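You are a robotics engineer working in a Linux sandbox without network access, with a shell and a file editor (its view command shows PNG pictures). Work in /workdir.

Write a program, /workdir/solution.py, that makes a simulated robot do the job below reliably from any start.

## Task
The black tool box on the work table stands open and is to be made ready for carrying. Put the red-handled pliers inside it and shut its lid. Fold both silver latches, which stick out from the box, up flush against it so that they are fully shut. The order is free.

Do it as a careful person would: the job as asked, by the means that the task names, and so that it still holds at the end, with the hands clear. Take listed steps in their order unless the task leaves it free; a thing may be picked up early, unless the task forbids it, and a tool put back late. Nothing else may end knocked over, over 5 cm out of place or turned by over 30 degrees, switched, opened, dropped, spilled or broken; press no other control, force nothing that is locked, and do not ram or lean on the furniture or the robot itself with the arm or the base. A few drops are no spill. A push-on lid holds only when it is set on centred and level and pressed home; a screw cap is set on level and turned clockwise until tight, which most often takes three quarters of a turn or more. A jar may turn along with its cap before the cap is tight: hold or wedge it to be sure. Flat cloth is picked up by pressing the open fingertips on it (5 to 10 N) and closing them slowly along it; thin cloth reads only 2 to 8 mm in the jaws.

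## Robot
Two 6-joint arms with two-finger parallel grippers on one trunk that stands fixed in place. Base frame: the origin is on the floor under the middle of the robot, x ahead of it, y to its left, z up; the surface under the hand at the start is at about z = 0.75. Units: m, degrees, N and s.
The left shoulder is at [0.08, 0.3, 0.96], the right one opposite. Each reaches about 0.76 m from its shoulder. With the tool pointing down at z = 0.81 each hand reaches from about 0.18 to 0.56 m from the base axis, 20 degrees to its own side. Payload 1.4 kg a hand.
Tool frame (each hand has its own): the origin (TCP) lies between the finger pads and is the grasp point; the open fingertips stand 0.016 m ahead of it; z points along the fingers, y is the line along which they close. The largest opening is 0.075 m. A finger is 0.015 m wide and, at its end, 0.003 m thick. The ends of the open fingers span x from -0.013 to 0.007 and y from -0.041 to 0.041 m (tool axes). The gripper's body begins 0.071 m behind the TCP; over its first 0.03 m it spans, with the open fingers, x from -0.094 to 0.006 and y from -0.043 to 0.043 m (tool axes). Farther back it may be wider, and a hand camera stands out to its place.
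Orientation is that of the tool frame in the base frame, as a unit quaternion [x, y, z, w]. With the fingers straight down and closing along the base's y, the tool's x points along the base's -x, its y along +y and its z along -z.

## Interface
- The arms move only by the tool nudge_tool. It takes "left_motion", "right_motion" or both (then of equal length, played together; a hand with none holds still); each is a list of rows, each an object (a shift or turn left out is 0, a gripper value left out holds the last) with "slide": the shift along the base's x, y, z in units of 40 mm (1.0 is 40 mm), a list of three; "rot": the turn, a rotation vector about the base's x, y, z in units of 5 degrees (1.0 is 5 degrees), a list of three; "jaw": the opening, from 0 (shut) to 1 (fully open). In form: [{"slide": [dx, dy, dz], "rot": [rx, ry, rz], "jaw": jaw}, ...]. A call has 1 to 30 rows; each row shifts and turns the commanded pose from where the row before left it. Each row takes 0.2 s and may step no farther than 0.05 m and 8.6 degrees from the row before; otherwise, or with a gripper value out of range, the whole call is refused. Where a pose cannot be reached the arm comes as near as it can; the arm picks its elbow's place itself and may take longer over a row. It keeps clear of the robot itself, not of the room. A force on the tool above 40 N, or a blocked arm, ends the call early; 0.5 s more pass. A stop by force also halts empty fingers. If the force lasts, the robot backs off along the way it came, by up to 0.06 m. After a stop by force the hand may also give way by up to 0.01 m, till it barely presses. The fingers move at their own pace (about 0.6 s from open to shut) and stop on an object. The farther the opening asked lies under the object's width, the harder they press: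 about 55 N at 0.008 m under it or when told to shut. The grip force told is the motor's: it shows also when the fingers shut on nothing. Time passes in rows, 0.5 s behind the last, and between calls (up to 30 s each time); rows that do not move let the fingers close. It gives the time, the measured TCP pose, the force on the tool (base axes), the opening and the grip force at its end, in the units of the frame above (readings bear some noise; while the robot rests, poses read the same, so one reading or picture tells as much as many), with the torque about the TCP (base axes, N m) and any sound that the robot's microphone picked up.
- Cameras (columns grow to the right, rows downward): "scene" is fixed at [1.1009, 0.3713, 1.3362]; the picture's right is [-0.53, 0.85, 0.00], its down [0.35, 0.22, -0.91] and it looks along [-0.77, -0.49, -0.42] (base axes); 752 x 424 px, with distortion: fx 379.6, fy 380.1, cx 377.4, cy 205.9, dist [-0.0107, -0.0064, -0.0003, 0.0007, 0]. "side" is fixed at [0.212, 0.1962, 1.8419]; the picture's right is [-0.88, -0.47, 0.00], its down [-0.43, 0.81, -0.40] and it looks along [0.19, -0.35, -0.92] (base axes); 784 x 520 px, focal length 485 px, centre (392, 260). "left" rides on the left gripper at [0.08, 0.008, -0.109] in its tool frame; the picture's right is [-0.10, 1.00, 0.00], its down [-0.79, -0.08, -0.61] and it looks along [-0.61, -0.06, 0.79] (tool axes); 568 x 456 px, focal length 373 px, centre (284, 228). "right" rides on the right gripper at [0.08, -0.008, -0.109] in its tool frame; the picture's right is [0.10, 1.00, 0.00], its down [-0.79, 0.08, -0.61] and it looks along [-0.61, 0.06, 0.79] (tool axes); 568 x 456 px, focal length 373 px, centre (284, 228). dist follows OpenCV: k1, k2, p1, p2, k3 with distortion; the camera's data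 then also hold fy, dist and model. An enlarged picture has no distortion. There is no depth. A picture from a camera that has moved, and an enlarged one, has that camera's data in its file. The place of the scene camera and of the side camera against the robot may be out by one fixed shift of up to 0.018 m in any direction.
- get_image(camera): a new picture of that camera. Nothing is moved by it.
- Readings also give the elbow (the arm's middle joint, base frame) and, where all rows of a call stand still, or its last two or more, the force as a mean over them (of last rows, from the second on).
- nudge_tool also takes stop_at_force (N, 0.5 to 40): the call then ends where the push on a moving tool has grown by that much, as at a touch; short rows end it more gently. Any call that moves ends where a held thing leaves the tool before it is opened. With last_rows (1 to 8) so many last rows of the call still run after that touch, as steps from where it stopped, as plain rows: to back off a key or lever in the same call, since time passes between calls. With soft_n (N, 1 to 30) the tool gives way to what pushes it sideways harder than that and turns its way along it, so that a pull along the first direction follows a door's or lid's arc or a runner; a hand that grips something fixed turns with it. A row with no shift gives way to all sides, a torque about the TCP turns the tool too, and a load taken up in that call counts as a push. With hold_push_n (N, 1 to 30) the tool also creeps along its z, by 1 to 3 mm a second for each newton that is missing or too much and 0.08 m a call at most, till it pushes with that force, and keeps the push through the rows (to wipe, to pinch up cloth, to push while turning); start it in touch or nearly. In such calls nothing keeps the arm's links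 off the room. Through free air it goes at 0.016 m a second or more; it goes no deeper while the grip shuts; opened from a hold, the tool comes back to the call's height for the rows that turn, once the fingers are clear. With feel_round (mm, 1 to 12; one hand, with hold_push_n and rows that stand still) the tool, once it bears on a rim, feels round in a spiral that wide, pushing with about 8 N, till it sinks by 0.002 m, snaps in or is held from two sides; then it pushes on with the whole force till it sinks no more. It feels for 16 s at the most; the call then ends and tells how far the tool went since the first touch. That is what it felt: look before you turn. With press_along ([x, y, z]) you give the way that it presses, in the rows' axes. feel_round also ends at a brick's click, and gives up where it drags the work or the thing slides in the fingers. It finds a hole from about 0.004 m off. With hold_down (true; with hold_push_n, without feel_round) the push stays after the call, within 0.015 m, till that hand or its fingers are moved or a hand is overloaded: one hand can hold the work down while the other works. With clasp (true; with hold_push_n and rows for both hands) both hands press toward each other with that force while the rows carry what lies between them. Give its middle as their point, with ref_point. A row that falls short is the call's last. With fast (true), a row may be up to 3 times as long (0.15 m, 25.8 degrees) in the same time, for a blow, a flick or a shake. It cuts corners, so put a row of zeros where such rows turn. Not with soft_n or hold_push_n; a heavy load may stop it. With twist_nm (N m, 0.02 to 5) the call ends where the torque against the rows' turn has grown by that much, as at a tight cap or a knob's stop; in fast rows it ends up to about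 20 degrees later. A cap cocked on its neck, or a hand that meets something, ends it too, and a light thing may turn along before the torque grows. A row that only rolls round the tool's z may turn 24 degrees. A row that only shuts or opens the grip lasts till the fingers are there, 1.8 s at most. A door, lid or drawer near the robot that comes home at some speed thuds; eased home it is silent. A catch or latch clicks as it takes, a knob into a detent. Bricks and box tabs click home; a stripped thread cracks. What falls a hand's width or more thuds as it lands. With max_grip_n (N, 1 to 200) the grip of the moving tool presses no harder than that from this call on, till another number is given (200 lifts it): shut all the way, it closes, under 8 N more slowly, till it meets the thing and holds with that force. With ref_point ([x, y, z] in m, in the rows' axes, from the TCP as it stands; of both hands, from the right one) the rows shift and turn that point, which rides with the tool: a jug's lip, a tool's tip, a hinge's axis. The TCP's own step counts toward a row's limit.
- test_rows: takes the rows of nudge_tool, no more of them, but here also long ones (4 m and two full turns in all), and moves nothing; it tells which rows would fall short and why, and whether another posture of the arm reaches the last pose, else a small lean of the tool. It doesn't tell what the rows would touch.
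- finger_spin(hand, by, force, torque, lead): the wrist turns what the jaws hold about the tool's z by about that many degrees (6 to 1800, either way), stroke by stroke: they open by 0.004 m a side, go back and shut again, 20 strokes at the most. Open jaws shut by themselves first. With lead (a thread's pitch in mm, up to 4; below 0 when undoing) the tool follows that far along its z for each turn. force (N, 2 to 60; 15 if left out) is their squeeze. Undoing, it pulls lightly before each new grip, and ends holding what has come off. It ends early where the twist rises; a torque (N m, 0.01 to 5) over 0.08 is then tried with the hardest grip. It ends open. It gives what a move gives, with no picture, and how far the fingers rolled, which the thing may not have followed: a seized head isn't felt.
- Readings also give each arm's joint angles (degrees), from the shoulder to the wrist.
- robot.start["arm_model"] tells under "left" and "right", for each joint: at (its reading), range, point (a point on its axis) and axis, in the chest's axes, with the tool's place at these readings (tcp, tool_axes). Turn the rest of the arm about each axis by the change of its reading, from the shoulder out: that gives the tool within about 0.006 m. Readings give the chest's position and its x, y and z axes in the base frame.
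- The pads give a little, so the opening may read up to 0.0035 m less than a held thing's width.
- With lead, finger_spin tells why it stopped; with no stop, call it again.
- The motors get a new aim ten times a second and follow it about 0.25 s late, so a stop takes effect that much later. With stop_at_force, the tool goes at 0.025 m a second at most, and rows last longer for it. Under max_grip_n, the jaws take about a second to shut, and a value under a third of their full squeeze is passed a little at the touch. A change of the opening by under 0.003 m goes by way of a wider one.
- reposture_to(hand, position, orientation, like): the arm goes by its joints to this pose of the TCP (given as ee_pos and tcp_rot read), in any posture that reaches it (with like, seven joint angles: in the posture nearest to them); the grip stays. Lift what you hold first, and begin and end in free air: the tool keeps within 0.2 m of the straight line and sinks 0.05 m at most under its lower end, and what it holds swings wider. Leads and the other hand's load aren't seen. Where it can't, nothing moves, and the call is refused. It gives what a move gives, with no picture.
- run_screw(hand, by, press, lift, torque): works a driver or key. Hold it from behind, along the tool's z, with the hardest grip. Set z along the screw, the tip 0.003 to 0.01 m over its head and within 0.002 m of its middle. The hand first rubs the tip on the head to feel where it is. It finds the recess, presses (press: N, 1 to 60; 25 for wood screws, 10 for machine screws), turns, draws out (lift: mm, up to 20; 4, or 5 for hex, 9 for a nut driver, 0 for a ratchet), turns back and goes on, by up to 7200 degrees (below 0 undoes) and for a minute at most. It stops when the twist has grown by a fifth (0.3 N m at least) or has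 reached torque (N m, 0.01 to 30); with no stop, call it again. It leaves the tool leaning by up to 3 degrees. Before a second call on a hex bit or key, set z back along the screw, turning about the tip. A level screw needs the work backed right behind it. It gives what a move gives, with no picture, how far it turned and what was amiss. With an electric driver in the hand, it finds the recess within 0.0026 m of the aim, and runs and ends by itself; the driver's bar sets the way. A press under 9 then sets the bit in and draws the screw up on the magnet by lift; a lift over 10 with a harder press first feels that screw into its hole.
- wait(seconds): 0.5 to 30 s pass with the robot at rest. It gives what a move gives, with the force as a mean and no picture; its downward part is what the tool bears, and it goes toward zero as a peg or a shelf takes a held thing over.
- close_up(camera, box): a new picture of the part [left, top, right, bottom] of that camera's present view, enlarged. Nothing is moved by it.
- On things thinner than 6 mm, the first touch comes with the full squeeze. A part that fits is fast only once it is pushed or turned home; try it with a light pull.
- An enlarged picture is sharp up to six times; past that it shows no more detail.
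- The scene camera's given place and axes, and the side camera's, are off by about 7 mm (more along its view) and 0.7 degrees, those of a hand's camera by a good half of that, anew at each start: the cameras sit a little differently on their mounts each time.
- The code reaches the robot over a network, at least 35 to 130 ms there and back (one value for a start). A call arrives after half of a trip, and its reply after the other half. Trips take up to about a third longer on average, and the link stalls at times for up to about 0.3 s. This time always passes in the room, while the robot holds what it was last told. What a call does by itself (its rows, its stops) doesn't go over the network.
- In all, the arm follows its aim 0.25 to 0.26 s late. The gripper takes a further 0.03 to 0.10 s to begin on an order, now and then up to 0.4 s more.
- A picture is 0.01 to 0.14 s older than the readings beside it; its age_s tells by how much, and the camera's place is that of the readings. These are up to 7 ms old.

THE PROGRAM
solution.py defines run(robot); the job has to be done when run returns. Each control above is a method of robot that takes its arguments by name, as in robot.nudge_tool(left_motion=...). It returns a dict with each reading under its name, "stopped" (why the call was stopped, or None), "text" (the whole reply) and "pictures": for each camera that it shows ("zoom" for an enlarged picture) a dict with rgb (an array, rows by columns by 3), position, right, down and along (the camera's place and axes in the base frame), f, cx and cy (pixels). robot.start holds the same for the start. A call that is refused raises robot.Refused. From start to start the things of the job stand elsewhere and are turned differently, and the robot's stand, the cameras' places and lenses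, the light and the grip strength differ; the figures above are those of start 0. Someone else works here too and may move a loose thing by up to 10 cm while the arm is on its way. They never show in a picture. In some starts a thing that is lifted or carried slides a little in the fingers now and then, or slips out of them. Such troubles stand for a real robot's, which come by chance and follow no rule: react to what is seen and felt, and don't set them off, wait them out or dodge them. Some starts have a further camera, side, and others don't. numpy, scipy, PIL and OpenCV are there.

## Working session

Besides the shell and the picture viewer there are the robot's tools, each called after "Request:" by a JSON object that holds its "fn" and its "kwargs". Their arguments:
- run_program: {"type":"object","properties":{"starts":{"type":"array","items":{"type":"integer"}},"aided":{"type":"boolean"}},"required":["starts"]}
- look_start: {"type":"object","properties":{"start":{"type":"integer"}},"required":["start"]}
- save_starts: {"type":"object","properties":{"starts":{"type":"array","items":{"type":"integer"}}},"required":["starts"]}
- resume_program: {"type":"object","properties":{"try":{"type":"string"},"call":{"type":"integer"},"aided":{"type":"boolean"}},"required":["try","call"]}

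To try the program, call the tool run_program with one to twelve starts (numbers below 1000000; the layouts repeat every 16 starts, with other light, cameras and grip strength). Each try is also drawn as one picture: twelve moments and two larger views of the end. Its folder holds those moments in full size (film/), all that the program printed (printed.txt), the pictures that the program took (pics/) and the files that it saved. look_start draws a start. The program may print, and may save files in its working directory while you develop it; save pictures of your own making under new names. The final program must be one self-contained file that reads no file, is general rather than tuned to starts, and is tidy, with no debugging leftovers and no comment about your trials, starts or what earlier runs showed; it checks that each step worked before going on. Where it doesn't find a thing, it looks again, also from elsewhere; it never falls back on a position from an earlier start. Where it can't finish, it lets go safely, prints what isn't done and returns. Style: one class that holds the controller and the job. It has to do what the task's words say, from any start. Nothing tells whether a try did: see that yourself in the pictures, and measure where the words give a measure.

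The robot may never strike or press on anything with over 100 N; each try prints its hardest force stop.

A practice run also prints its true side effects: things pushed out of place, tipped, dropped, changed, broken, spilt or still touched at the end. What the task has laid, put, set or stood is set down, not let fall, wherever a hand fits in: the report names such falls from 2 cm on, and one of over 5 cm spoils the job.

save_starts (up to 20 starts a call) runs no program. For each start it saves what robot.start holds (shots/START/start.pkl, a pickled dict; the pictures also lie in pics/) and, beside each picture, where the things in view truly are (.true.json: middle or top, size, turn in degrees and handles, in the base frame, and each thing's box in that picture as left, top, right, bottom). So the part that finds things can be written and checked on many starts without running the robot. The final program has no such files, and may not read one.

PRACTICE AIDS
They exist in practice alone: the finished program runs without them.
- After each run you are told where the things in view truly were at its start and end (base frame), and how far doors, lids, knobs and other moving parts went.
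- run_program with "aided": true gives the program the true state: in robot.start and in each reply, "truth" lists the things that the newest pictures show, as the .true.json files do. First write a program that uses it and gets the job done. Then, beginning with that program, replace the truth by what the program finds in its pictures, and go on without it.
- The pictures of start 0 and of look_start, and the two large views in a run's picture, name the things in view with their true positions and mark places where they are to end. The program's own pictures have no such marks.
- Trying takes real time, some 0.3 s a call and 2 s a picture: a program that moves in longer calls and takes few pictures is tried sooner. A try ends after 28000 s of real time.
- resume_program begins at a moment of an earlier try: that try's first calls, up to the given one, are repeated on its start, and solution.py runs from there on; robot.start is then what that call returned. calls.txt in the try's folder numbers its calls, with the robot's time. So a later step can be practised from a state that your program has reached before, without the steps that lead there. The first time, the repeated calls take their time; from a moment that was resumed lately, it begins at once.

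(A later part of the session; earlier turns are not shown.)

```bash
cd /workdir && sed -n 600,1115p main.py
```

```text
    # ------------------------------------------------------------------ pictures

    @staticmethod
    def given_pose(picture):
        pose = shift(*picture["position"])
        axes = np.transpose([picture["right"], picture["down"], picture["along"]])
        pose[:3, :3] = Rotation.from_matrix(axes).as_matrix()
        return pose

    def take_picture(self, camera):
        picture = dict(self.robot.get_image(camera=camera)["pictures"][camera])
        picture.update(name=camera, given=self.given_pose(picture))
        if camera in SIDES:
            picture["joints"] = self.read_joints(camera)
        picture["light"] = cv2.GaussianBlur(np.log(picture["rgb"].astype(np.float32).mean(2) + 12), (0, 0), 0.7)
        return picture

    def camera_pose(self, picture, state=None):
        """The camera's true pose."""
        state, name, pose = self.state if state is None else state, picture["name"], picture["given"]
        if name in SIDES:
            joints, mount = picture["joints"], self.lens_mounts[name]
            bend = inv(self.forward(name, joints)) @ self.forward(name, joints + state[ROWS[name + " arm"]])
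            pose = shift(*self.shoulder_error(name, state)) @ pose @ inv(mount) @ bend @ mount
        return pose @ to_pose(state[ROWS[name]])

    @staticmethod
    def project(picture, points):
        """The pixels (column, row) of points in the camera's frame, and which of them lie in the picture."""
        depth = np.maximum(points[..., Z], 1e-3)
        x, y = np.clip(points[..., X] / depth, -1.6, 1.6), np.clip(points[..., Y] / depth, -1.6, 1.6)
        if "dist" in picture:
            k1, k2, p1, p2, k3 = picture["dist"]
            r = x * x + y * y
            gain = 1 + r * (k1 + r * (k2 + r * k3))
            x, y = x * gain + 2 * p1 * x * y + p2 * (r + 2 * x * x), y * gain + p1 * (r + 2 * y * y) + 2 * p2 * x * y
        u, v = picture["f"] * x + picture["cx"] - 0.5, picture.get("fy", picture["f"]) * y + picture["cy"] - 0.5
        height, width = picture["rgb"].shape[:2]
        return np.stack([u, v], -1), (depth > 0.03) & (u > 3) & (u < width - 4) & (v > 3) & (v < height - 4)

    @staticmethod
    def unblocked(points, eye, solids=((), (), ()), balls=None):
        """Which points (n, 3) can be seen from the eye, past the solids and the balls."""
        free = np.ones(len(points), bool)
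        for frame, half, name in zip(*solids):
            if name == "table":
                continue
            start = (points - frame[:3, 3]) @ frame[:3, :3]
            way = (eye - frame[:3, 3]) @ frame[:3, :3] - start + 1e-12
            a, b = (0.0003 - half - start) / way, (half - 0.0003 - start) / way
            enter, leave = np.minimum(a, b).max(1), np.maximum(a, b).min(1)
            free &= (leave < np.maximum(enter, 0.004 / norm(way, axis=1))) | (enter > 1)
        if balls is not None:
            centres, radii = balls[0] - eye, balls[1] + 0.004
            far = norm(centres, axis=1) > radii + 0.02
            centres, radii = centres[far], radii[far]
            distance = norm(points - eye, axis=1)[:, None]
            along = np.clip((points - eye) @ centres.T / distance, 0, distance)
            nearest = (centres**2).sum(1) - 2 * along * ((points - eye) @ centres.T / distance) + along**2
            free &= (nearest > radii**2).all(1)
        return free

    def robot_balls(self):
        centres, radii = zip(*(self.arm_balls(side) for side in SIDES))
        return np.vstack(centres), np.concatenate(radii)

    def viewpoint(self, side, points, groups, near=None, from_above=False):
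        """A tool pose from which the hand's camera sees most of the points, from many of their groups.

        It is sought around the joint angles near, else all over the space in front of the arm.
        """
        if near is None:
            inward = -1 if side == "left" else 1
            joints = np.radians(self.rng.uniform((-45, -25, 45, 20, -35, -70), (45, 45, 125, 85, 35, 70), (1500, 6)))
            joints[:, 0] += np.radians(15) * inward
            effort = 0.03 * norm(joints - self.joints(side), axis=1)
        else:
            joints = near + np.radians(self.rng.normal(size=(1500, 6)) * self.rng.uniform(3, 25, (1500, 1)))
            effort = 0.35 * norm(joints - near, axis=1)
        lens, mount = self.lenses[side], self.lens_mounts[side]
        cameras = self.forward(side, joints) @ mount
        fingers = FINGER_BALLS + (0, self.jaw[side] / 2, 0, 0)
        hand = np.vstack([fingers, fingers * (1, -1, 1, 1), HAND_BALLS])
        hand = place(inv(mount), hand[:, :3]), hand[:, 3]
        local = place(inv(cameras), points)
        framed = self.project(lens, local * (1.1, 1.1, 1))[1] & (norm(local, axis=-1) < 0.65)
        if from_above:
            rays = cameras[:, :3, 3] - points.mean(0)
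            effort += 0.8 * (1 - rays[:, Z] / norm(rays, axis=1)) + 0.5 * norm(rays, axis=1)
        promise = framed.mean(1) * (self.joint_room(side, joints) > 6)
        order = np.argsort(effort - promise)[:400]
        order = order[promise[order] > 0]
        gaps = self.clearance(side, joints[order], OPEN, self.solids(floor=CLUTTER), load=self.load[side])
        order, solids, merits = order[gaps > 0.04], self.solids(), []
        for i in order[:120]:
            seen = framed[i] & self.unblocked(points, cameras[i, :3, 3], solids)
            seen &= self.unblocked(local[i], np.zeros(3), balls=hand)
            merits.append(np.sqrt(np.bincount(groups, seen)).sum())
        if not merits or max(merits) == 0:
            raise RuntimeError(f"{side} hand: no place to look from")
        return self.forward(side, joints[order[np.argmax(np.array(merits) / max(merits) - effort[order[:120]])]])

    # ------------------------------------------------------------------ finding the box

    @staticmethod
    def edge_maps(picture, reach):
        """For each of 12 directions, how surely a straight edge runs that way within reach pixels."""
        if ("edges", reach) not in picture:
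            down, right = np.gradient(cv2.GaussianBlur(picture["light"], (0, 0), 0.8))
            maps = []
            for angle in np.arange(12) * np.pi / 12:
                cos, sin = np.cos(angle), np.sin(angle)
                a, b = np.meshgrid(np.arange(-7, 8), np.arange(-7, 8))
                line = np.exp(-((a * cos + b * sin) / 6) ** 2 - ((b * cos - a * sin) / 0.8) ** 2).astype(np.float32)
                across = abs(cv2.filter2D(np.float32(down * cos - right * sin), -1, line / line.sum()))
                along = cv2.filter2D(np.float32(abs(right * cos + down * sin)), -1, line / line.sum())
                edge = np.clip(across / 0.02, 0, 1) * np.clip(1.5 - 3 * along / (across + 1e-4), 0, 1)
                edge = cv2.dilate(edge, np.ones((reach, reach), np.uint8))
                maps.append(cv2.GaussianBlur(edge, (0, 0), 0.4 * reach + 0.4))
            picture["edges", reach] = np.array(maps)
        return picture["edges", reach]

    def edge_support(self, picture, views, points, steps, reach):
        """How well edges of the picture follow the model's, for poses of the box in the camera's frame."""
        maps = self.edge_maps(picture, reach)
        pixels, framed = self.project(picture, place(views, points))
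        way = self.project(picture, place(views, points + steps))[0] - pixels
        direction = np.rint(np.arctan2(way[..., 1], way[..., 0]) * 12 / np.pi).astype(int) % 12
        u, v = np.moveaxis(np.rint(pixels * framed[..., None]).astype(int), -1, 0)
        weight = np.minimum(norm(way, axis=-1), 8) * framed
        return ((maps[direction, v, u] - 0.3) * weight).sum(-1)

    def edges_in_sight(self, picture, view, angles):
        """Which edge points the camera should see, with the box at that pose in its frame."""
        camera, points = self.camera_pose(picture), self.edges(angles)[0]
        solids = self.solids(angles, camera @ view)
        framed = self.project(picture, place(view, points))[1]
        return framed & self.unblocked(place(camera @ view, points), camera[:3, 3], solids, self.robot_balls())

    def fit_box(self, picture, view, angles):
        """Fits the box's pose in the camera's frame and its parts' angles to the nearest edges."""
        along = np.arange(-4.0, 5.0)
        damping = np.diag([4e4] * 3 + [1e3] * 3 + [1e2 if 0 < angles[LID] < WIDE_OPEN[LID] else 1e12] + [1e2] * 2)
        for radius in (6, 5, 4, 3, 2, 2):
            seen = self.edges_in_sight(picture, view, angles)
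            points, steps = (values[seen] for values in self.edges(angles))
            pixels = self.project(picture, place(view, points))[0]
            tangent = self.project(picture, place(view, points + steps))[0] - pixels
            length = norm(tangent, axis=1) + 1e-9
            tangent /= length[:, None]
            normal = tangent[:, ::-1] * (1, -1)
            across = np.arange(-radius - 1, radius + 1.1, 0.5)
            probes = (pixels[:, None, None] + across[:, None, None] * normal[:, None, None]
                      + along[:, None] * tangent[:, None, None])
            rows_and_columns = [probes[..., 1], probes[..., 0]]
            profile = map_coordinates(picture["light"], rows_and_columns, order=1, mode="nearest").mean(2)
            slope = abs(profile[:, 2:] - profile[:, :-2])
            peak = slope[:, 1:-1] * (slope[:, 1:-1] >= np.maximum(slope[:, 2:], slope[:, :-2]))
            strength, across = np.clip(peak / 0.07, 0, 1) * (peak > 0.018), across[2:-2]
            nearest = np.argmax(strength * np.exp(-(across / radius) ** 2), 1)
            targets = pixels + across[nearest, None] * normal
            strength, length = strength[np.arange(len(nearest)), nearest], np.minimum(length, 8)

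            def misfit(change):
                swung = self.edges(angles + np.r_[0, np.degrees(change[6:])])[0][seen]
                return ((self.project(picture, place(view @ to_pose(change[:6]), swung))[0] - targets) * normal).sum(1)

            change = np.zeros(9)
            error = misfit(change)
            slopes = np.transpose([misfit(step) - error for step in 1e-5 * np.eye(9)]) / 1e-5
            for _ in range(3):
                weight = strength * length / 8 / (1 + ((error + slopes @ change) / (0.3 * radius + 0.3)) ** 2)
                information = slopes.T @ (slopes * weight[:, None])
                change = -np.linalg.solve(information + damping, slopes.T @ (weight * error))
            view = view @ to_pose(change[:6])
            angles = np.clip(angles + np.r_[0, np.degrees(change[6:])], 0, WIDE_OPEN)
        fitting = (abs(error + slopes @ change) < 1.2) * np.minimum(2 * strength, 1) * length
        fitted, expected = (np.bincount(self.edge_part[seen], values, 4) for values in (fitting, length))
        return {"view": view, "angles": angles, "information": information[:6, :6], "fitted": fitted,
                "expected": expected, "support": fitted.sum() - 0.5 * expected.sum()}

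    def guesses_nearby(self, picture, angles):
        """The likeliest poses of the box in the camera's frame, within the estimate's uncertainty."""
        view, slopes = self.predict(picture, self.state)
        spread = slopes @ self.covariance @ slopes.T + np.diag([0.002] * 3 + [0.003] * 3) ** 2
        seen = self.edges_in_sight(picture, view, angles)
        points, steps = (values[seen] for values in self.edges(angles))
        changes = np.zeros((1, 6))
        for scale, reach, kept in ((1.3, 9, 30), (0.5, 7, 12), (0.2, 3, 3)):
            scatter = scale * self.rng.multivariate_normal(np.zeros(6), spread, 2400)
            changes = np.vstack([changes, scatter + np.resize(changes, scatter.shape)])
            support = self.edge_support(picture, view @ to_pose(changes), points, steps, reach)
            changes = changes[np.argsort(-support)[:kept]]
        return [view, *(view @ to_pose(changes))]

    def guesses_anywhere(self, picture, angles):
        """The likeliest poses of the box in the camera's frame, from all over the table."""
        poses = grid(np.arange(0.3, 0.82, 0.016), np.arange(-0.55, 0.55, 0.016), np.arange(-110, 111, 5))
        x, y, yaw = (column[:, 0] for column in poses)
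        views = inv(self.camera_pose(picture)) @ shift(x, y, self.state[0, Z]) @ turn(Z, yaw)
        middles = np.array([(a, b, 0.02) for a in (-0.05, 0.05) for b in (-0.15, -0.05, 0.05, 0.15)])
        middles = np.vstack([middles, place(self.part_pose(LID, angles[LID]), middles + (0, 0, RIM + 0.01))])
        pixels, framed = self.project(picture, place(views, middles))
        u, v = np.moveaxis(np.rint(pixels * framed[..., None]).astype(int), -1, 0)
        dark = picture["light"] < np.log(110)
        plausible = np.flatnonzero(((dark[v, u] & framed).sum(1) >= 0.75 * framed.sum(1)) & (framed.mean(1) > 0.4))
        points, steps = self.edges(angles)
        support = np.zeros(len(plausible))
        for first in range(0, len(plausible), 3000):
            batch = plausible[first:first + 3000]
            support[first:first + 3000] = self.edge_support(picture, views[batch], points[::7], steps[::7], 9)
        chosen = []
        for i in plausible[np.argsort(-support)[:1500]]:
            apart = (np.hypot(x[i] - x[j], y[i] - y[j]) > 0.03 or abs(yaw[i] - yaw[j]) > 8 for j in chosen)
            if len(chosen) < 40 and all(apart):
                chosen.append(i)
        guesses = []
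        for view in views[chosen]:
            seen = self.edges_in_sight(picture, view, angles)
            for scale, reach in ((1.0, 7), (0.4, 3)):
                near = view @ to_pose(scale * self.rng.normal(size=(300, 6)) * (0.01, 0.01, 0.008, 0.025, 0.025, 0.04))
                support = self.edge_support(picture, near, points[seen][::2], steps[seen][::2], reach)
                view = near[np.argmax(support)]
            guesses.append((support.max(), view))
        return [view for _, view in sorted(guesses, key=lambda guess: -guess[0])[:5]]

    def first_covariance(self):
        """The state's uncertainty at the outset, where an arm's joint errors turn the tool but hardly shift it."""
        box = np.r_[1.0, 1.0, 0.015, np.radians([2.0, 2.0, 180.0])]
        hand_camera = np.r_[0.002, 0.002, 0.003, np.radians([0.4] * 3)]
        fixed_camera = np.r_[0.01, 0.01, 0.013, np.radians([0.6] * 3)]
        causes = np.diag(np.ravel([box, JOINT_ERRORS, JOINT_ERRORS, hand_camera, hand_camera,
                                   fixed_camera, fixed_camera, np.full(6, 0.005)]))
        for k, side in enumerate(SIDES):
            joints, arm, shoulder = self.read_joints(side), 6 * ROWS[side + " arm"], 6 * ROWS["shoulders"] + 3 * k
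            shifts = (self.forward(side, joints + np.diag(JOINT_ERRORS)) - self.forward(side, joints))[:, :3, 3]
            causes[shoulder:shoulder + 3, arm:arm + 6] = -shifts.T
        return causes @ causes.T

    def predict(self, picture, state):
        """The box's pose in the camera's frame, and how it changes with the state."""
< truncated lines 243-264 >
...e = to_vector(inv(view) @ fit["view"]) + slopes @ (state - self.state).ravel()
            spread = slopes @ self.covariance @ slopes.T + noise
            gain = self.covariance @ slopes.T @ inv(spread)
            state = self.state + (gain @ surprise).reshape(state.shape)
        if surprise @ np.linalg.solve(spread, surprise) > limit:
            return False
        self.state, self.covariance = state, self.covariance - gain @ spread @ gain.T
        return True

    def observe(self, picture, anywhere=False, lids=()):
        """Fits the box to a picture and, if it fits well, brings the estimate up to date.

        lids are other angles to which the lid may have gone. A hand's camera that shows the box far from
        where it should be is believed only when a further look bears it out.
        """
        name = picture["name"]
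        if name in SIDES:
            way = norm(picture["joints"] - self.last_look[name])
            self.loosen(name + " arm", np.radians(np.full(6, 0.1 + 0.2 * np.sqrt(way))))
            self.last_look[name] = picture["joints"]
        guesses = self.guesses_anywhere if anywhere else self.guesses_nearby
        fits = [self.fit_box(picture, view, angles)
                for angles in self.lid_stages(list({self.angles[LID], *lids})) for view in guesses(picture, angles)]
        fit = max(fits, key=lambda fit: fit["support"], default=None)
        needed = 0.72 if anywhere else 0.6
        if not fit or fit["expected"].sum() < 500 or fit["fitted"].sum() < needed * fit["expected"].sum():
            return None
        if anywhere:
            box = self.camera_pose(picture) @ fit["view"]
            self.state[0, [0, 1, 5]] = box[X, 3], box[Y, 3], np.arctan2(box[Y, X], box[X, X])
            self.box_may_have_slid(0.1)
        if not self.fuse(picture, fit, limit=30):
            if name in SIDES:
                self.loosen(name + " arm", JOINT_ERRORS / 2)
                return None
            self.box_may_have_slid(0.05)
            self.fuse(picture, fit)
        self.box_found = True
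        if lids or fit["fitted"][LID] > max(150, 0.6 * fit["expected"][LID]):
            self.angles[LID] = round(fit["angles"][LID], 1)
        return fit

    def scan_angles(self, part, pictures):
        """The angle at which the edges of the lid or a latch meet most edges of the pictures."""
        candidates = np.arange(0, WIDE_OPEN[part] + 1, 2.5)
        support = np.zeros(len(candidates))
        for picture in pictures:
            view = inv(self.camera_pose(picture)) @ self.box
            for i, angle in enumerate(candidates):
                angles = np.where(np.arange(4) == part, angle, self.angles)
                seen = self.edges_in_sight(picture, view, angles) & (self.edge_part == part)
                points, steps = (values[seen] for values in self.edges(angles))
                support[i] += self.edge_support(picture, view, points, steps, 5 if part == LID else 3)
        return candidates[np.argmax(support)]

    def measure_lid(self, pictures):
        """The lid's angle, by fits of the whole box: shut or wide open, unless an angle between fits clearly better."""
        angles, merits, ends = [], [], np.array([0.0, WIDE_OPEN[LID]])
        for stage in self.lid_stages([self.angles[LID], *ends, self.scan_angles(LID, pictures)]):
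            fits = [self.fit_box(picture, inv(self.camera_pose(picture)) @ self.box, stage) for picture in pictures]
            angle = max(fits, key=lambda fit: fit["fitted"][LID])["angles"][LID]
            near = ends[abs(ends - angle) < 2.5]
            angles.append(near[0] if near.size else angle)
            merits.append(sum(fit["support"] - (0 if near.size else 0.04) * fit["expected"].sum() for fit in fits))
        return angles[np.argmax(merits)]

    def find_box(self, lid_moved=False):
        """Looks for the box with the fixed cameras, and with the hands' if these do not show it."""
        pictures = [self.take_picture(camera) for camera in self.fixed_cameras]
        lids = (0.0, WIDE_OPEN[LID], self.scan_angles(LID, pictures)) if lid_moved else ()
        if not (self.box_found and any([self.observe(picture, lids=lids) for picture in pictures])):
            lids = (0.0, WIDE_OPEN[LID]) if self.box_found else ()
            first = next((picture for picture in pictures if self.observe(picture, True, lids)), None)
            if first is None:
                self.scout_for_box(lids)
            for picture in pictures:
                if picture is not first:
                    self.observe(picture)
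        if lid_moved:
            self.angles[LID] = self.measure_lid(pictures)

    def scout_for_box(self, lids):
        """Looks over the table with the hands' cameras."""
        for heading in (0, -25, 25):
            for side in self.free_hands:
                inward = (heading - 30) * (1 if side == "left" else -1)
                self.travel(side, shift(*self.shoulder[side]) @ turn(Z, inward) @ shift(0.24, 0, 0.13) @ leaning(0, 25))
                found = self.observe(self.take_picture(side), True, lids)
                self.park(side)
                if found:
                    return
        raise RuntimeError("the tool box was not found")

    def sight_box(self, side, before=None):
        """Looks at the box with a hand's camera, if possible from a posture like that of the pose before."""
        for attempt in range(4):
            near = self.inverse(side, before)[0] if before is not None and attempt < 2 else None
            self.travel(side, self.viewpoint(side, place(self.box, self.edges(self.angles)[0]), self.edge_number, near))
            picture = self.take_picture(side)
            if self.observe(picture, lids=() if attempt < 2 else (0.0, WIDE_OPEN[LID])):
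                return picture
            self.box_may_have_slid(0.005)
            self.find_box()
        raise RuntimeError(f"the {side} hand's camera does not find the box")

    # ------------------------------------------------------------------ finding the pliers

    @staticmethod
    def half_pattern(x, y):
        """Weights over the plane of the pliers' left half: for red on its handle, for steel, and for neither around."""
        def beside(line):
            along, across = np.transpose(line)
            offset = y - np.interp(x, along, across)
            return np.hypot(x - np.clip(x, along[0], along[-1]), offset), offset * x < 0

        off_handle, (off_steel, outside) = beside(HANDLE)[0], beside(STEEL)
        red = 1.0 * (off_handle < 0.006) - 0.55 * ((off_handle > 0.009) & (off_handle < 0.019))
        around_steel = (off_steel > 0.008) & (off_steel < 0.016) & outside & (abs(x) > 0.014)
        steel = 0.6 * (off_steel < 0.004) - 0.55 * around_steel
        return np.float32(red), np.float32(steel)

    def plane_view(self, picture, plane, x, y):
        """Redness, brightness and visibility of points (x, y) on a plane."""
        camera = self.camera_pose(picture)
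        points = place(plane, np.stack([x.ravel(), y.ravel(), 0 * x.ravel()], 1)).reshape(*x.shape, 3)
        pixels, framed = self.project(picture, place(inv(camera), points))
        coarse = points[::3, ::3]
        free = self.unblocked(coarse.reshape(-1, 3), camera[:3, 3], self.solids(), self.robot_balls())
        free = np.kron(free.reshape(coarse.shape[:2]), np.ones((3, 3), bool))[:x.shape[0], :x.shape[1]]
        r, g, b = cv2.remap(np.float32(picture["rgb"]), np.float32(pixels), None, cv2.INTER_LINEAR).transpose(2, 0, 1)
        saturation = (r - np.maximum(g, b)) / (np.minimum(r, 160) + 15)  # overexposed handles look pink
        red = np.clip((saturation - 0.15) / 0.2, 0, 1) * np.clip(3 - 10 * (g - b) / (r + 15), 0, 1)
        return np.float32([red, np.clip((np.minimum(g, b) - 60) / 70, 0, 1), free]) * framed

    def match_pliers(self, picture, plane, half):
        """The best matches for the pliers on a plane, within half (x, y) of its origin."""
        cell = 0.003 if max(half) > 0.2 else 0.002
        x, y = np.meshgrid(*(np.arange(-h - 0.14, h + 0.14, cell) for h in half))
        maps = self.plane_view(picture, plane, x, y)
        a, b = np.meshgrid(*[np.arange(-round(0.146 / cell), round(0.146 / cell) + 1) * cell] * 2)
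        left, right = np.zeros((2, 60) + x.shape, np.float32)
        for step, heading in enumerate(np.radians(np.arange(0, 360, 6))):
            along, across = a * np.cos(heading) + b * np.sin(heading), b * np.cos(heading) - a * np.sin(heading)
            for responses, sign in ((left, 1), (right, -1)):
                for image, weights in zip(maps, self.half_pattern(along, sign * across)):
                    responses[step] += cv2.filter2D(image, -1, weights, borderType=cv2.BORDER_CONSTANT)
        best = np.max([(np.roll(left, spread, 0) + right).max(0) for spread in range(7)], 0)
        matches = []
        for _ in range(3):
            i = np.unravel_index(np.argmax(best), best.shape)
            best[np.hypot(x - x[i], y - y[i]) < 0.05] = -np.inf
            totals = [np.roll(left[:, i[0], i[1]], spread) + right[:, i[0], i[1]] for spread in range(7)]
            spread, step = np.unravel_index(np.argmax(totals), (7, 60))
            guess = 1000 * x[i], 1000 * y[i], 6 * step - 3 * spread, 6 * spread
            matches.append(moved(self.refine_match(maps, (x[0, 0], y[0, 0]), cell, guess), plane))
        return matches

    def refine_match(self, maps, corner, cell, guess):
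        """Refines a guess (x and y in mm, heading, spread) on the maps of a plane, and scores it; 1 is a full match."""
        x, y = np.meshgrid(np.arange(-0.146, 0.054, 0.0015), np.arange(-0.03, 0.042, 0.0015))
        weights = np.array(self.half_pattern(x, y))
        used = weights.any(0)
        half, weights = np.c_[x[used], y[used]], np.tile(weights[:, used], 2)
        soft = [cv2.GaussianBlur(image, (0, 0), 0.0016 / cell) for image in maps[:2]]

        def pliers(values):
            return Pliers(shift(values[0] / 1000, values[1] / 1000) @ turn(Z, values[2]), np.clip(values[3], 0, 40))

        def sample(images, values):
            cells = (outline(pliers(values), half)[:, :2] - corner) / cell
            return np.array([map_coordinates(image, cells.T[::-1], order=1) for image in images])

        best = minimize(lambda values: -(sample(soft, values) * weights).sum(), guess, method="Nelder-Mead",
                        options={"initial_simplex": guess + 3 * np.eye(5, 4), "xatol": 0.2, "fatol": 1}).x
        red, bright, free = sample(maps, best)
        shown, whole = (np.maximum(red, free) * np.maximum(weights, 0)).sum(), np.maximum(weights, 0).sum()
        score = (red @ weights[0] + bright @ weights[1]) / max(shown, 0.4 * whole)
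        return pliers(best)._replace(score=score, shown=shown / whole)

    def spot_pliers(self, picture, near=None, raised=0.0):
        """The best match for the pliers on the table or in the box, anywhere or near where they were."""
        centre, half = ((0.42, 0.0), (0.3, 0.55)) if near is None else (middle(near)[:2], (0.11, 0.11))
        matches = self.match_pliers(picture, shift(*centre, self.table + PLIERS_MIDDLE + raised), half)
        if near is None or any(map(self.in_box, [near, *matches])):
            inside = self.match_pliers(picture, self.box @ shift(z=PLIERS_MIDDLE), (0.01, 0.1))
            matches = [match for match in matches if not self.in_box(match)] + inside
        heading = np.zeros(3) if near is None else near.pose[:3, X]
        return max(matches, key=lambda match: match.score * np.sqrt(match.shown) + 0.06 * match.pose[:3, X] @ heading)

    def in_box(self, pliers):
        """Whether the pliers lie between the box's walls."""
        return bool((abs(place(inv(self.box), outline(pliers))[:, :2]) < (DEPTH + 0.01, LENGTH + 0.01)).all())

    def inspect_pliers(self, side, pliers, before=None):
        """Looks from close by for the pliers that are thought to lie there; returns them or None."""
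        x, y = grid(np.linspace(-0.14, 0.06, 9), (-0.04, -0.02, 0.02, 0.04))
        for _ in range(3):
            near = None if before is None else self.inverse(side, before)[0]
            points = place(pliers.pose, np.hstack([x, y, 0 * x]))
            self.travel(side, self.viewpoint(side, points, np.arange(len(x)), near, from_above=True))
            picture = self.take_picture(side)
            self.observe(picture)
            seen = self.spot_pliers(picture, pliers)
            if not likely(seen):
                return None
            if sure(seen) or seen.score > 0.68 and seen.shown > 0.4 and norm(middle(seen) - middle(pliers)) < 0.02:
                return seen
            pliers, before = seen, None
        return None

    def survey(self):
        """Yields pictures of the table and the box's floor: first the fixed cameras', then the hands'."""
        for side in SIDES:
            self.park(side)
        for camera in self.fixed_cameras:
            yield self.take_picture(camera)
        x, y = grid(np.arange(0.12, 0.7, 0.035), np.arange(-0.55, 0.56, 0.035))
        points = np.hstack([x, y, 0 * x + self.table + 0.02])
        distance = {side: norm((points - self.shoulder[side])[:, :2], axis=1) for side in SIDES}
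        unseen = np.ones(len(points), bool)
        for _ in range(10):
            wanted = {side: unseen & (distance[side] < np.minimum(0.55, distance[other(side)] + 0.1)) for side in SIDES}
            side = max(reversed(SIDES), key=lambda side: wanted[side].sum())
            if wanted[side].sum() < 6:
                return
            self.park(other(side))
            self.travel(side, self.viewpoint(side, points[wanted[side]], np.arange(wanted[side].sum())))
            picture = self.take_picture(side)
            self.observe(picture)
            eye = self.camera_pose(picture)
            framed = self.project(picture, place(inv(eye), points) * (1.1, 1.1, 1))[1]
            unseen &= ~(framed & self.unblocked(points, eye[:3, 3], self.solids(), self.robot_balls()))
            yield picture

    def distance_to(self, side, pliers):
        """From a shoulder to the pliers, seen from above."""
        return norm((middle(pliers) - self.shoulder[side])[:2])

    def find_pliers(self):
        """Finds the pliers, where they were last or else anywhere, and makes sure of them from close by."""
        def guesses():
            if self.pliers:
                yield self.pliers
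            yield from (match for match in map(self.spot_pliers, self.survey()) if likely(match))

        for guess in guesses():
            side, stowed = min(SIDES, key=lambda side: self.distance_to(side, guess)), self.in_box(guess)
            if stowed or self.distance_to(side, guess) < 0.65:
                self.park(other(side))
                self.pliers = self.inspect_pliers(side, guess) or (guess if stowed and sure(guess) else None)
                if self.pliers:
                    return
        raise RuntimeError("the pliers were not found")
```

```bash
cd /workdir && sed -n 1115,1580p main.py
```

```text
        raise RuntimeError("the pliers were not found")

    # ------------------------------------------------------------------ putting the pliers in

    @staticmethod
    def hold(pitch, lean=0.0, jaw=OPEN):
        """The tool over a point of the pliers, facing their jaws, with its fingertips level with their underside."""
        lift = 0.01 * abs(np.sin(np.radians(pitch))) + jaw / 2 * abs(np.sin(np.radians(lean))) - PLIERS_MIDDLE
        return shift(z=lift) @ leaning(0, pitch, lean) @ FINGERTIP

    def plan_hold(self, side, jaw, places, half=0, ease=None):
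        """The best way down to a place along the pliers, or along one half of them: (merit, side, path, jaw) or None.

        A hold to carry them by (with ease) is more upright than one to slide them by.
        """
        def build(along, pitch, lean, skew, flip, slant_x, slant_y):
            heights = np.array([0.13, 0.09, 0.05, 0.012, 0])
            paths = (self.pliers.pose @ turn(Z, -half * self.pliers.spread / 2) @ shift(along, half * HANDLE[1][Y])
                     @ turn(Z, 180 * (flip > 0) + skew)
                     @ shift(slant_x * heights * (heights > 0.02), slant_y * np.maximum(heights - 0.03, 0), heights)
                     @ self.hold(pitch, lean, jaw))
            cost = 0.012 * abs(pitch) + 0.05 * (abs(lean) + abs(skew)) + 0.5 * np.hypot(slant_x, slant_y) + abs(half)
            if ease:
                cost += 0.07 * abs(lean) + 40 * abs(along - PLIERS_BALANCE) - np.interp(pitch, PITCHES, ease)
            return paths, cost

        limits = np.array((PITCHES[-1], 8, 0, 1, 0.8, 0.6) if ease else (50, 25, 20, 1, 1, 1))
        plan = self.search(build, [places, *zip(-limits, limits)], (side,), jaw, ("table",))
        return plan and (*plan, jaw)

    def plan_grasp(self, sides):
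        """The best way to take both handles: (merit, side, path, jaw) or None."""
        places = [along for along in np.arange(-0.075, -0.046, 0.002) if breadth(self.pliers, along - 0.01) < 0.062]
        if not places:
            return None
        for side in set(sides) - set(self.ease):
            loads = [Pliers(inv(shift(PLIERS_BALANCE) @ self.hold(pitch))) for pitch in PITCHES]
            self.ease[side] = [(self.plan_setting_down(side, load) or [-10])[0] for load in loads]
        return best_of(self.plan_hold(side, OPEN, (places[0], places[-1]), ease=self.ease[side]) for side in sides)

    def plan_tugging(self, sides):
        """The best way to pinch the neck or the jaws, which shuts the pliers, or else one handle."""
        holds = [(min(OPEN, breadth(self.pliers, -0.026) + 0.022), (-0.026, -0.016), 0),
                 (min(OPEN, breadth(self.pliers, 0.026) + 0.022), (0.014, 0.026), 0),
                 (PINCH, (-0.115, -0.07), 1), (PINCH, (-0.115, -0.07), -1)]
        return best_of(self.plan_hold(side, *hold) for side in sides for hold in holds)

    def plan_lifting(self, side, load):
        """The best way up, after a draw sideways if something stands over the pliers: (merit, side, path) or None."""
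        tool, outward, share = self.tool(side), turn(Z, np.degrees(self.joints(side)[0])), np.linspace(0, 1, 7)

        def build(x, y, slant_x, slant_y, rearing, swing):
            rise = 0.19 * share
            paths = about(tool, shift(x + slant_x * rise, y + slant_y * rise, 0.012 + rise) @ turn(Z, swing * share)
                          @ outward @ turn(Y, -rearing * share) @ inv(outward)) @ tool
            return paths, 15 * np.hypot(x, y) + 0.5 * np.hypot(slant_x, slant_y) + 0.006 * (abs(rearing) + abs(swing))

        bounds = ((-0.04, 0.1), (-0.05, 0.05), (-0.6, 0.6), (-0.6, 0.6), (-20, 50), (-45, 45))
        return self.search(build, bounds, (side,), HELD, ("table",), load=load, least=-0.01)

    def plan_setting_down(self, side, load):
        """The best way down into the box for pliers that lie so in the hand: (merit, side, path) or None."""
        way = (self.box[:2, 3] - self.shoulder[side][:2]) @ self.box[:2, :2]
        outward = turn(Z, np.degrees(np.arctan2(way[Y], way[X])))
        heights = np.array([0.23, 0.18, 0.13, 0.09, 0.05, 0.012, 0])

        def build(x, y, roll, tilt, lean, slant_x, slant_y, rearing):
            end = outward @ leaning(0, tilt, lean) @ turn(Z, roll)
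            hanging = place(end @ FINGERTIP, outline(load))[..., Z]
            tips = place(end, [(0, -HELD / 2, 0), (0, HELD / 2, 0)])[..., Z]
            lift = np.maximum(PLIERS_MIDDLE - hanging.min(-1), 0.002 - tips.min(-1))
            reared = outward @ turn(Y, -rearing * (heights / heights[0]) ** 2) @ inv(outward) @ end
            paths = self.box @ shift(x + slant_x * heights, y + slant_y * heights, lift + heights) @ reared @ FINGERTIP
            fall = lift + hanging.mean(-1) - PLIERS_MIDDLE
            cost = 25 * fall + 100 * np.maximum(fall - 0.014, 0) + 0.3 * np.hypot(slant_x, slant_y) + 0.005 * rearing
            return paths, cost

        bounds = ((-0.06, 0.06), (-0.14, 0.14), (-115, 115), (-10, 50), (-30, 30), (-0.7, 0.7), (-0.9, 0.9), (0, 45))
        return self.search(build, bounds, (side,), HELD + 0.012, ("floor", "table"), load=load)

    def pick_up(self):
        """Grasps the pliers and lifts them; returns the hand, or None if they had to be shut or slid first."""
        sides = [side for side in SIDES if self.distance_to(side, self.pliers) < 0.6]
        plan = self.plan_grasp(sides) or self.plan_tugging(sides)
        if not plan:
            self.obstacles.clear()
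            raise RuntimeError("no hand can get at the pliers")
        side, above = plan[1], plan[2][0]
        self.park(other(side))
        self.sight_box(side, above)
        self.pliers = self.inspect_pliers(side, self.pliers, above)
        if not self.pliers:
            raise RuntimeError("the pliers are no longer where they were")
        grasping = self.plan_grasp([side])
        plan = grasping or self.plan_tugging([side])
        if not plan:
            raise RuntimeError(f"the {side} hand cannot get at the pliers")
        width = self.seize(*plan[1:])
        if grasping and abs(width - HELD) > 0.012:
            self.grip(side, OPEN)
            raise RuntimeError("the pliers were not caught by both handles")
        in_hand = inv(self.tool(side)) @ self.pliers.pose
        load = Pliers(shift(y=-in_hand[Y, 3]) @ in_hand)
        lifting = grasping and self.plan_lifting(side, load)
        if not lifting:
            self.tug(side)
            return None
        self.load[side], self.way_up = load, [shift(z=0.012) @ self.tool(side), *lifting[2]]
        self.move(side, self.way_up, pace=0.015)
        return side

    def seize(self, side, path, jaw):
        """Goes down the path and shuts the fingers on the pliers; returns their width.

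        A look on the way centres the fingers. A look at the table, whose height is then felt,
        places them along the pliers, and tells whether it is the table that they have met.
        """
        self.travel(side, path[0], jaw)
        self.move(side, path[1], pace=0.02)
        if not self.sink(side, path[2]):
            self.note_obstacle(side)
        path = inv(self.pliers.pose) @ path
        self.follow_pliers(self.spot_pliers(self.take_picture(side), self.pliers), lengthwise=False)
        self.settle(side, self.pliers.pose @ path[2], most=0.012)
        for _ in range(3):
            if self.sink(side, self.pliers.pose @ path[3]):
                self.touch_down(side, self.pliers.pose @ path[3], 0.045, give=0.007)
            felt = self.pliers.pose[Z, 3] - self.miss(side, self.pliers.pose @ path[4])[Z]
            raised = felt - self.table - PLIERS_MIDDLE
            picture = self.take_picture(side)
            touched, below = (self.spot_pliers(picture, self.pliers, height) for height in (raised, 0.0))
            held_up = raised > 0.01 and below.score > touched.score
            self.follow_pliers(below if held_up else touched)
            along, across, _ = (inv(self.pliers.pose) @ self.tool(side) - path[4])[:3, 3]
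            if held_up and (abs(across) < 0.008 or raised > 0.028):
                self.note_obstacle(side)
            if abs(along) < 0.009 and abs(across) < 0.01 and not held_up:
                return self.grip(side, 0.0)
            self.move(side, shift(z=0.025) @ self.tool(side), pace=0.01)
            self.settle(side, shift(z=0.015) @ self.pliers.pose @ path[3], within=0.001)
        raise RuntimeError("the fingers do not come down around the pliers")

    def follow_pliers(self, seen, lengthwise=True):
        """Takes up where a look from right over the pliers has shown them, if that is near where they were."""
        change = inv(self.pliers.pose) @ seen.pose
        if not likely(seen):
            raise RuntimeError("the pliers are no longer where they were")
        if (abs(change[:2, 3]) > (0.045, 0.022)).any() or change[X, X] < 0.96 or seen.spread > self.pliers.spread + 12:
            self.pliers = seen
            raise RuntimeError("the pliers have moved")
        change[X, 3] *= lengthwise
        self.pliers = self.pliers._replace(pose=self.pliers.pose @ change)

    def note_obstacle(self, side):
        """Marks the thing that holds the hand up, on the side that the torque points to, and gives up this go."""
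        torque = self.reading[side + "_ft_torque"]
        along, across = np.array([-torque[Y], torque[X], 0]) @ self.pliers.pose[:3, :2]
        if abs(across) > 0.5 * abs(along):
            heading, distance = 90 * np.sign(across), self.jaw[side] / 2 + 0.008
        else:
            heading, distance = 180 * (along < 0), 0.05
        x, y = (inv(self.pliers.pose) @ self.tool(side))[:2, 3]
        self.obstacles.append(self.pliers.pose @ shift(x, y, -PLIERS_MIDDLE) @ turn(Z, heading)
                              @ shift(distance + OBSTACLE[X], 0, OBSTACLE[Z]))
        raise RuntimeError("something lies too close beside the pliers")

    def room_to_grasp(self, poses):
        """For poses of the pliers: the clearance of the best straight lift, less where the joints run out."""
        pitch, flip = grid(PITCHES[1:-1], (0, 180))
        holds = shift(PLIERS_BALANCE, 0, (0, 0.06, 0.12)) @ turn(Z, flip) @ self.hold(pitch)
        gaps = []
        for side in SIDES:
            joints, room = self.inverse(side, poses[:, None, None] @ holds)
            gap = self.clearance(side, joints, OPEN, self.solids(), ("table",), Pliers(inv(holds[:, :1])), parked=True)
            gaps.append(np.minimum(gap, room / 250))
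        return np.min(gaps, -1).max((0, 2))

    def tug(self, side):
        """Slides and turns the pinched pliers, by no more than is of use, to where there is room to grasp them."""
        tool, share = self.tool(side), np.linspace(0, 1, 7)
        x, y, angle = grid(*[np.linspace(-0.08, 0.08, 9)] * 2, np.linspace(-40, 40, 5))
        slides = about(tool, shift(x * share, y * share) @ turn(Z, angle * share))
        joints, room = self.inverse(side, slides @ tool)
        gaps = self.clearance(side, joints, PINCH, self.solids(), ("table",), moved(self.pliers, inv(tool)))
        squeeze = np.maximum(np.minimum(gaps[:, 0], 0.012) - gaps.min(1), 0) + np.maximum(3 - room[:, 1:].min(1), 0)
        effort = (0.25 * np.hypot(x, y) + 0.0002 * abs(angle))[:, 0]
        gain = np.minimum(self.room_to_grasp(slides[:, -1] @ self.pliers.pose), 0.04 if self.obstacles else 0.022)
        for slide in slides[np.argmax(gain - effort - 5 * squeeze), 1:]:
            self.move(side, shift(z=0.003) @ slide @ tool, pace=0.008)
            if norm(self.reading[side + "_force"][:Z]) > BUMP:
                break
        self.pliers = moved(self.pliers, self.tool(side) @ inv(tool))
        self.release(side)
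        self.back_off(side)

    def holds(self, side):
        """Whether the hand still has the pliers; if not, they are taken to lie under it."""
        if self.load[side] is not None and self.reading[side + "_grip_width"] < 0.008:
            self.pliers, self.load[side] = self.lying_below(side), None
        return self.load[side] is not None

    def lying_below(self, side):
        """The held pliers, as they would lie on the table right under the hand."""
        pose = self.tool(side) @ self.load[side].pose
        heading = np.degrees(np.arctan2(pose[Y, X], pose[X, X]))
        return Pliers(shift(*pose[:2, 3], self.table + PLIERS_MIDDLE) @ turn(Z, heading))

    def set_down(self, side):
        """Carries the pliers over the box, lowers them till they rest on its floor and lets go."""
        self.find_box()
        plan = self.plan_setting_down(side, self.load[side])
        if not plan:
            raise RuntimeError("there is no way to set the pliers down in the box")
        path, box = plan[2], self.box
        self.travel(side, path[0], pace=0.025)
        if not self.observe(self.take_picture(side)):
            self.find_box()
        if not self.holds(side) or norm((self.box - box)[:3, 3]) > 0.025:
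            raise RuntimeError("the pliers have slipped or the box has moved")
        path = self.box @ inv(box) @ path
        self.settle(side, path[0], within=0.004)
        self.move(side, path[1:-1], pace=0.012)
        self.let_go(side, path[-2])
        self.move(side, path[-3::-1], pace=0.02)

    def let_go(self, side, pose):
        """Lowers the pliers from the pose till they bear on what is under them, and opens the fingers a little."""
        self.touch_down(side, pose, 0.075, give=0.018)
        self.pliers, self.load[side] = self.lying_below(side), None
        self.release(side)

    def stow_pliers(self):
        """One go at the pliers; True once they are seen to lie in the box."""
        side = next((side for side in SIDES if self.holds(side)), None)
        if side is None:
            self.find_pliers()
            if self.in_box(self.pliers):
                return True
            side = self.pick_up()
        if side:
            self.set_down(side)
        return False

    # ------------------------------------------------------------------ shutting the lid

    def lid_stages(self, angles):
        """The angles of all parts while the lid goes through these."""
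        return np.where(np.arange(4) == LID, np.array(angles)[:, None], self.angles)

    def plan_lowering(self, angle, sides):
        """The best way to take the lid's edge between the open fingers and lower it: (merit, side, path) or None."""
        spots = np.array([(-0.055, LENGTH, -90), (-0.075, LENGTH, -90)]
                         + [(-DEPTH, y, 0) for y in (0.165, 0.055, -0.055, -0.165)]
                         + [(-0.075, -LENGTH, 90), (-0.055, -LENGTH, 90)])
        share, half = np.r_[0, np.linspace(0, 1, 11), 1, 1], (LID_TOP - HINGE[Z]) / 2
        overlap = np.interp(angle * (1 - share), (0, 20, WIDE_OPEN[LID]), (0.028, 0.04, 0.045))
        before, after = np.r_[overlap[0] + 0.033, np.zeros(13)], np.r_[np.zeros(12), 0.04, 0.075]

        def build(spot, first_skew, last_skew, first_dip, last_dip, flip):
            x, y, facing = np.moveaxis(spots[spot.astype(int)], -1, 0)
            skew, dip = first_skew + share * (last_skew - first_skew), first_dip + share * (last_dip - first_dip)
            slope = np.radians(dip)
            deep = overlap + OPEN / 2 * abs(np.sin(slope))
            under = -half * np.cos(slope)
            over = np.maximum(np.tan(slope), 0) * (deep + half * np.sin(slope)) - under
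            centre = np.where(share < 0.85, (under + over) / 2, under + OPEN / 2)
            angles = angle + share * (np.degrees(0.009 / (HINGE[X] - x)) - angle)
            paths = (self.box @ self.part_pose(LID, angles) @ shift(x, y, HINGE[Z] + half) @ turn(Z, facing + skew)
                     @ shift(-after) @ turn(Y, 90 + dip) @ shift(-centre, 0, deep - before)
                     @ turn(Z, 90 * np.sign(flip)) @ FINGERTIP)
            cost = 0.006 * (abs(first_skew) + abs(last_skew)) + 0.015 * (abs(first_dip) + last_dip) + 5 * (x + DEPTH)
            return paths, cost

        bounds = ((0, len(spots) - 0.01), (-35, 35), (-35, 35), (-25, 15), (0, 20), (-1, 1))
        touch = [()] + [("lid", "lid side")] * 9 + [("lid", "lid side", "body")] * 4
        return self.search(build, bounds, sides, touch=touch, angles=self.lid_stages(angle + share * (3 - angle)))

    def plan_drawing(self, angle):
        """The best way to pinch a side wall of the lid and draw it to the other hand: (merit, side, path) or None."""
        share = np.r_[0, np.linspace(0, 1, 6), 1]
        angles = angle + share * (HANDOVER - angle)

        def build(end, x, first_dip, last_dip, flip):
            paths = (self.box @ self.part_pose(LID, angles) @ shift(x, np.sign(end) * (LENGTH - WALL / 2), HINGE[Z])
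                     @ turn(Y, first_dip + share * (last_dip - first_dip))
                     @ shift(z=np.r_[-0.025, np.full(6, 0.026), -0.04]) @ turn(Z, 180 * (flip > 0)) @ FINGERTIP)
            return paths, 0.01 * abs(first_dip) + 0.015 * abs(last_dip - first_dip) + 8 * (x + DEPTH)

        bounds = ((-1, 1), (-0.075, -0.01), (-30, 30), (-30, 40), (-1, 1))
        sides = [side for side in SIDES if self.plan_lowering(HANDOVER, [other(side)])]
        return self.search(build, bounds, sides, PINCH, ("lid side",), self.lid_stages(angles))

    def aim_at_box(self, side, path):
        """Looks at the box from near the path's start and moves the path by what that has shown."""
        box = self.box
        self.park(other(side))
        self.sight_box(side, path[0])
        change = inv(box) @ self.box
        if norm(change[:3, 3]) > 0.025 or change[X, X] < 0.997:
            raise RuntimeError("the box is not where it was")
        return self.box @ inv(box) @ path

    def shut_lid(self):
        """One go at the lid; True once it is seen to be shut."""
        angle = self.angles[LID]
        if angle < 2.5:
            return True
        lowering = self.plan_lowering(angle, self.free_hands)
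        awkward = not (lowering and lowering[0] > 1.5 or self.drawn) and angle > HANDOVER + 15
        drawing = self.plan_drawing(angle) if awkward else None
        if not (lowering or drawing):
            self.check_part(self.free_hands[0], LID)
            if abs(self.angles[LID] - angle) < 3:
                raise RuntimeError("no hand can get at the lid")
            return False
        _, side, path = drawing or lowering
        path = self.aim_at_box(side, path)
        if abs(self.angles[LID] - angle) < 3:
            self.travel(side, path[0], PINCH if drawing else OPEN)
            self.settle(side, path[0])
            self.move(side, path[1], pace=0.012)
            (self.draw_lid if drawing else self.lower_lid)(side, path)
        return False

    def draw_lid(self, side, path):
        """Pinches the lid's wall, lightly so that it can pivot between the pads, draws it over and keeps holding it."""
        if self.grip(side, 0.0, force=12) < WALL / 2:
            raise RuntimeError("the lid's wall was not caught")
        self.move(side, path[2:-1], pace=0.008)
        self.drawn[side], self.angles[LID] = path, HANDOVER
        self.box_may_have_slid(0.004)
        self.find_box(lid_moved=True)

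    def leave_lid(self, side, put_back=False):
        """Lets go of the drawn lid: where it is, or after putting it back where it stood open."""
        path = self.drawn.pop(side)
        if put_back and self.reading[side + "_grip_width"] > WALL / 2:
            path = path[::-1]
            self.move(side, path[2:-1], pace=0.008)
            self.angles[LID] = WIDE_OPEN[LID]
        self.grip(side, PINCH)
        self.move(side, path[-1], pace=0.012)
        self.back_off(side)
        self.park(side)

    def lower_lid(self, side, path):
        """Lowers the lid, whose edge is between the open fingers, and slides them out from under it."""
        if self.drawn:
            self.leave_lid(other(side))
        self.trim[side] = np.zeros(3)
        self.move(side, path[2:8], pace=0.012)
        self.move(side, path[8:-2], pace=0.006)
        self.angles[LID] = 0.0
        self.move(side, path[-2:], pace=0.004)
        self.box_may_have_slid(0.004)
        self.find_box(lid_moved=True)
        self.check_part(side, LID)

    def check_part(self, side, part):
        """Measures how far the lid or a latch stands open, with that hand's camera and the fixed ones."""
        self.back_off(side)
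        pictures = [self.sight_box(side)] + [self.take_picture(camera) for camera in self.fixed_cameras]
        self.angles[part] = self.measure_lid(pictures) if part == LID else self.scan_angles(part, pictures)

    # ------------------------------------------------------------------ folding the latches

    def plan_folding(self, part):
        """The best hand and way for the shut fingers to get under a latch and wipe it up."""
        x, z = np.transpose(LATCH_TRACK)
        track = self.box @ shift(x, LATCH_PIVOTS[part - LEFT_LATCH][Y], z)

        def build(heading, tilt, roll):
            cost = 0.012 * abs(heading) + 0.025 * abs(tilt - 72) + 0.012 * abs(abs(roll) - 90)
            return track @ leaning(heading, tilt) @ turn(Z, roll) @ FINGERTIP, cost

        plan = self.search(build, ((-60, 60), (48, 85), (-125, 125)), jaw=0.0, touch=(PART_NAMES[part],))
        if not plan:
            raise RuntimeError(f"no hand can get at the {PART_NAMES[part]}")
        return plan[1:]

    def fold_latch(self, part):
        """One go at a latch, pushed on till it clicks; True once it is seen to be shut."""
        side, path = self.plan_folding(part)
        path = self.aim_at_box(side, path)
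        self.travel(side, path[0], 0.0)
        self.move(side, path[1], pace=0.02)
        self.settle(side, path[1])
        pushes = [shift(*(depth * self.box[:3, X])) @ path[-3] for depth in np.linspace(0.004, 0.032, 8)]
        for leg in (path[2:-2], *pushes):
            self.move(side, leg, pace=0.008)
            clicked = "click" in self.reading["text"]
            if clicked:
                break
        self.angles[part] = 0.0
        self.move(side, path[-1], pace=0.015)
        self.box_may_have_slid(0.003)
        self.check_part(side, part)
        if self.angles[part] < (20 if clicked else 6):
            self.angles[part] = 0.0
        return self.angles[part] == 0

    # ------------------------------------------------------------------ the job

    def get_ready(self):
        for side in SIDES:
            if self.tool(side)[Z, 3] < TABLE + 0.18:
                self.move(side, shift(-0.06, 0, 0.09) @ self.tool(side))
            self.park(side)
        self.find_box()
        return True

    def draw_back(self, put_down=False):
        """Takes the hands clear. Held pliers stay in the hand, or else are put down where they came from."""
        for side in [*self.free_hands, *self.drawn]:
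            try:
                if side in self.drawn:
                    self.leave_lid(side, put_back=True)
                if not self.holds(side) and self.jaw[side] == 0:
                    self.release(side)
                self.back_off(side)
                if self.holds(side) and put_down:
                    self.travel(side, self.way_up[-1], pace=0.025)
                    self.move(side, self.way_up[::-1], pace=0.015)
                    self.let_go(side, self.way_up[0])
                    self.back_off(side)
                if not self.holds(side):
                    self.park(side)
            except RuntimeError as trouble:
                print(f"While drawing back: {trouble}.")

    def achieve(self, step, *arguments):
        """Repeats a step till it has worked; after a mishap the hands draw clear and the box is looked at anew."""
        mishap = False
        for _ in range(14):
            try:
                if mishap and self.box_found:
                    self.draw_back()
                    self.box_may_have_slid(0.005)
                    self.find_box(lid_moved=True)
                mishap = False
                if step(*arguments):
                    return True
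            except RuntimeError as trouble:
                print(f"Trying again: {trouble}.")
                mishap = True
        return False

    def run(self):
        stowed = self.achieve(self.get_ready) and self.achieve(self.stow_pliers)
        shut = stowed and self.achieve(self.shut_lid)
        done = {"the pliers are not in the box": stowed, "the lid is not shut": shut}
        for part in (RIGHT_LATCH, LEFT_LATCH):
            done[f"the {PART_NAMES[part]} is not shut"] = shut and self.achieve(self.fold_latch, part)
        self.draw_back(put_down=True)
        if all(done.values()):
            print("Done: the pliers are in the box, and its lid and both latches are shut.")
        else:
            print("Not done: " + "; ".join(lack for lack, met in done.items() if not met) + ".")


def run(robot):
    ToolBoxPacker(robot).run()
```

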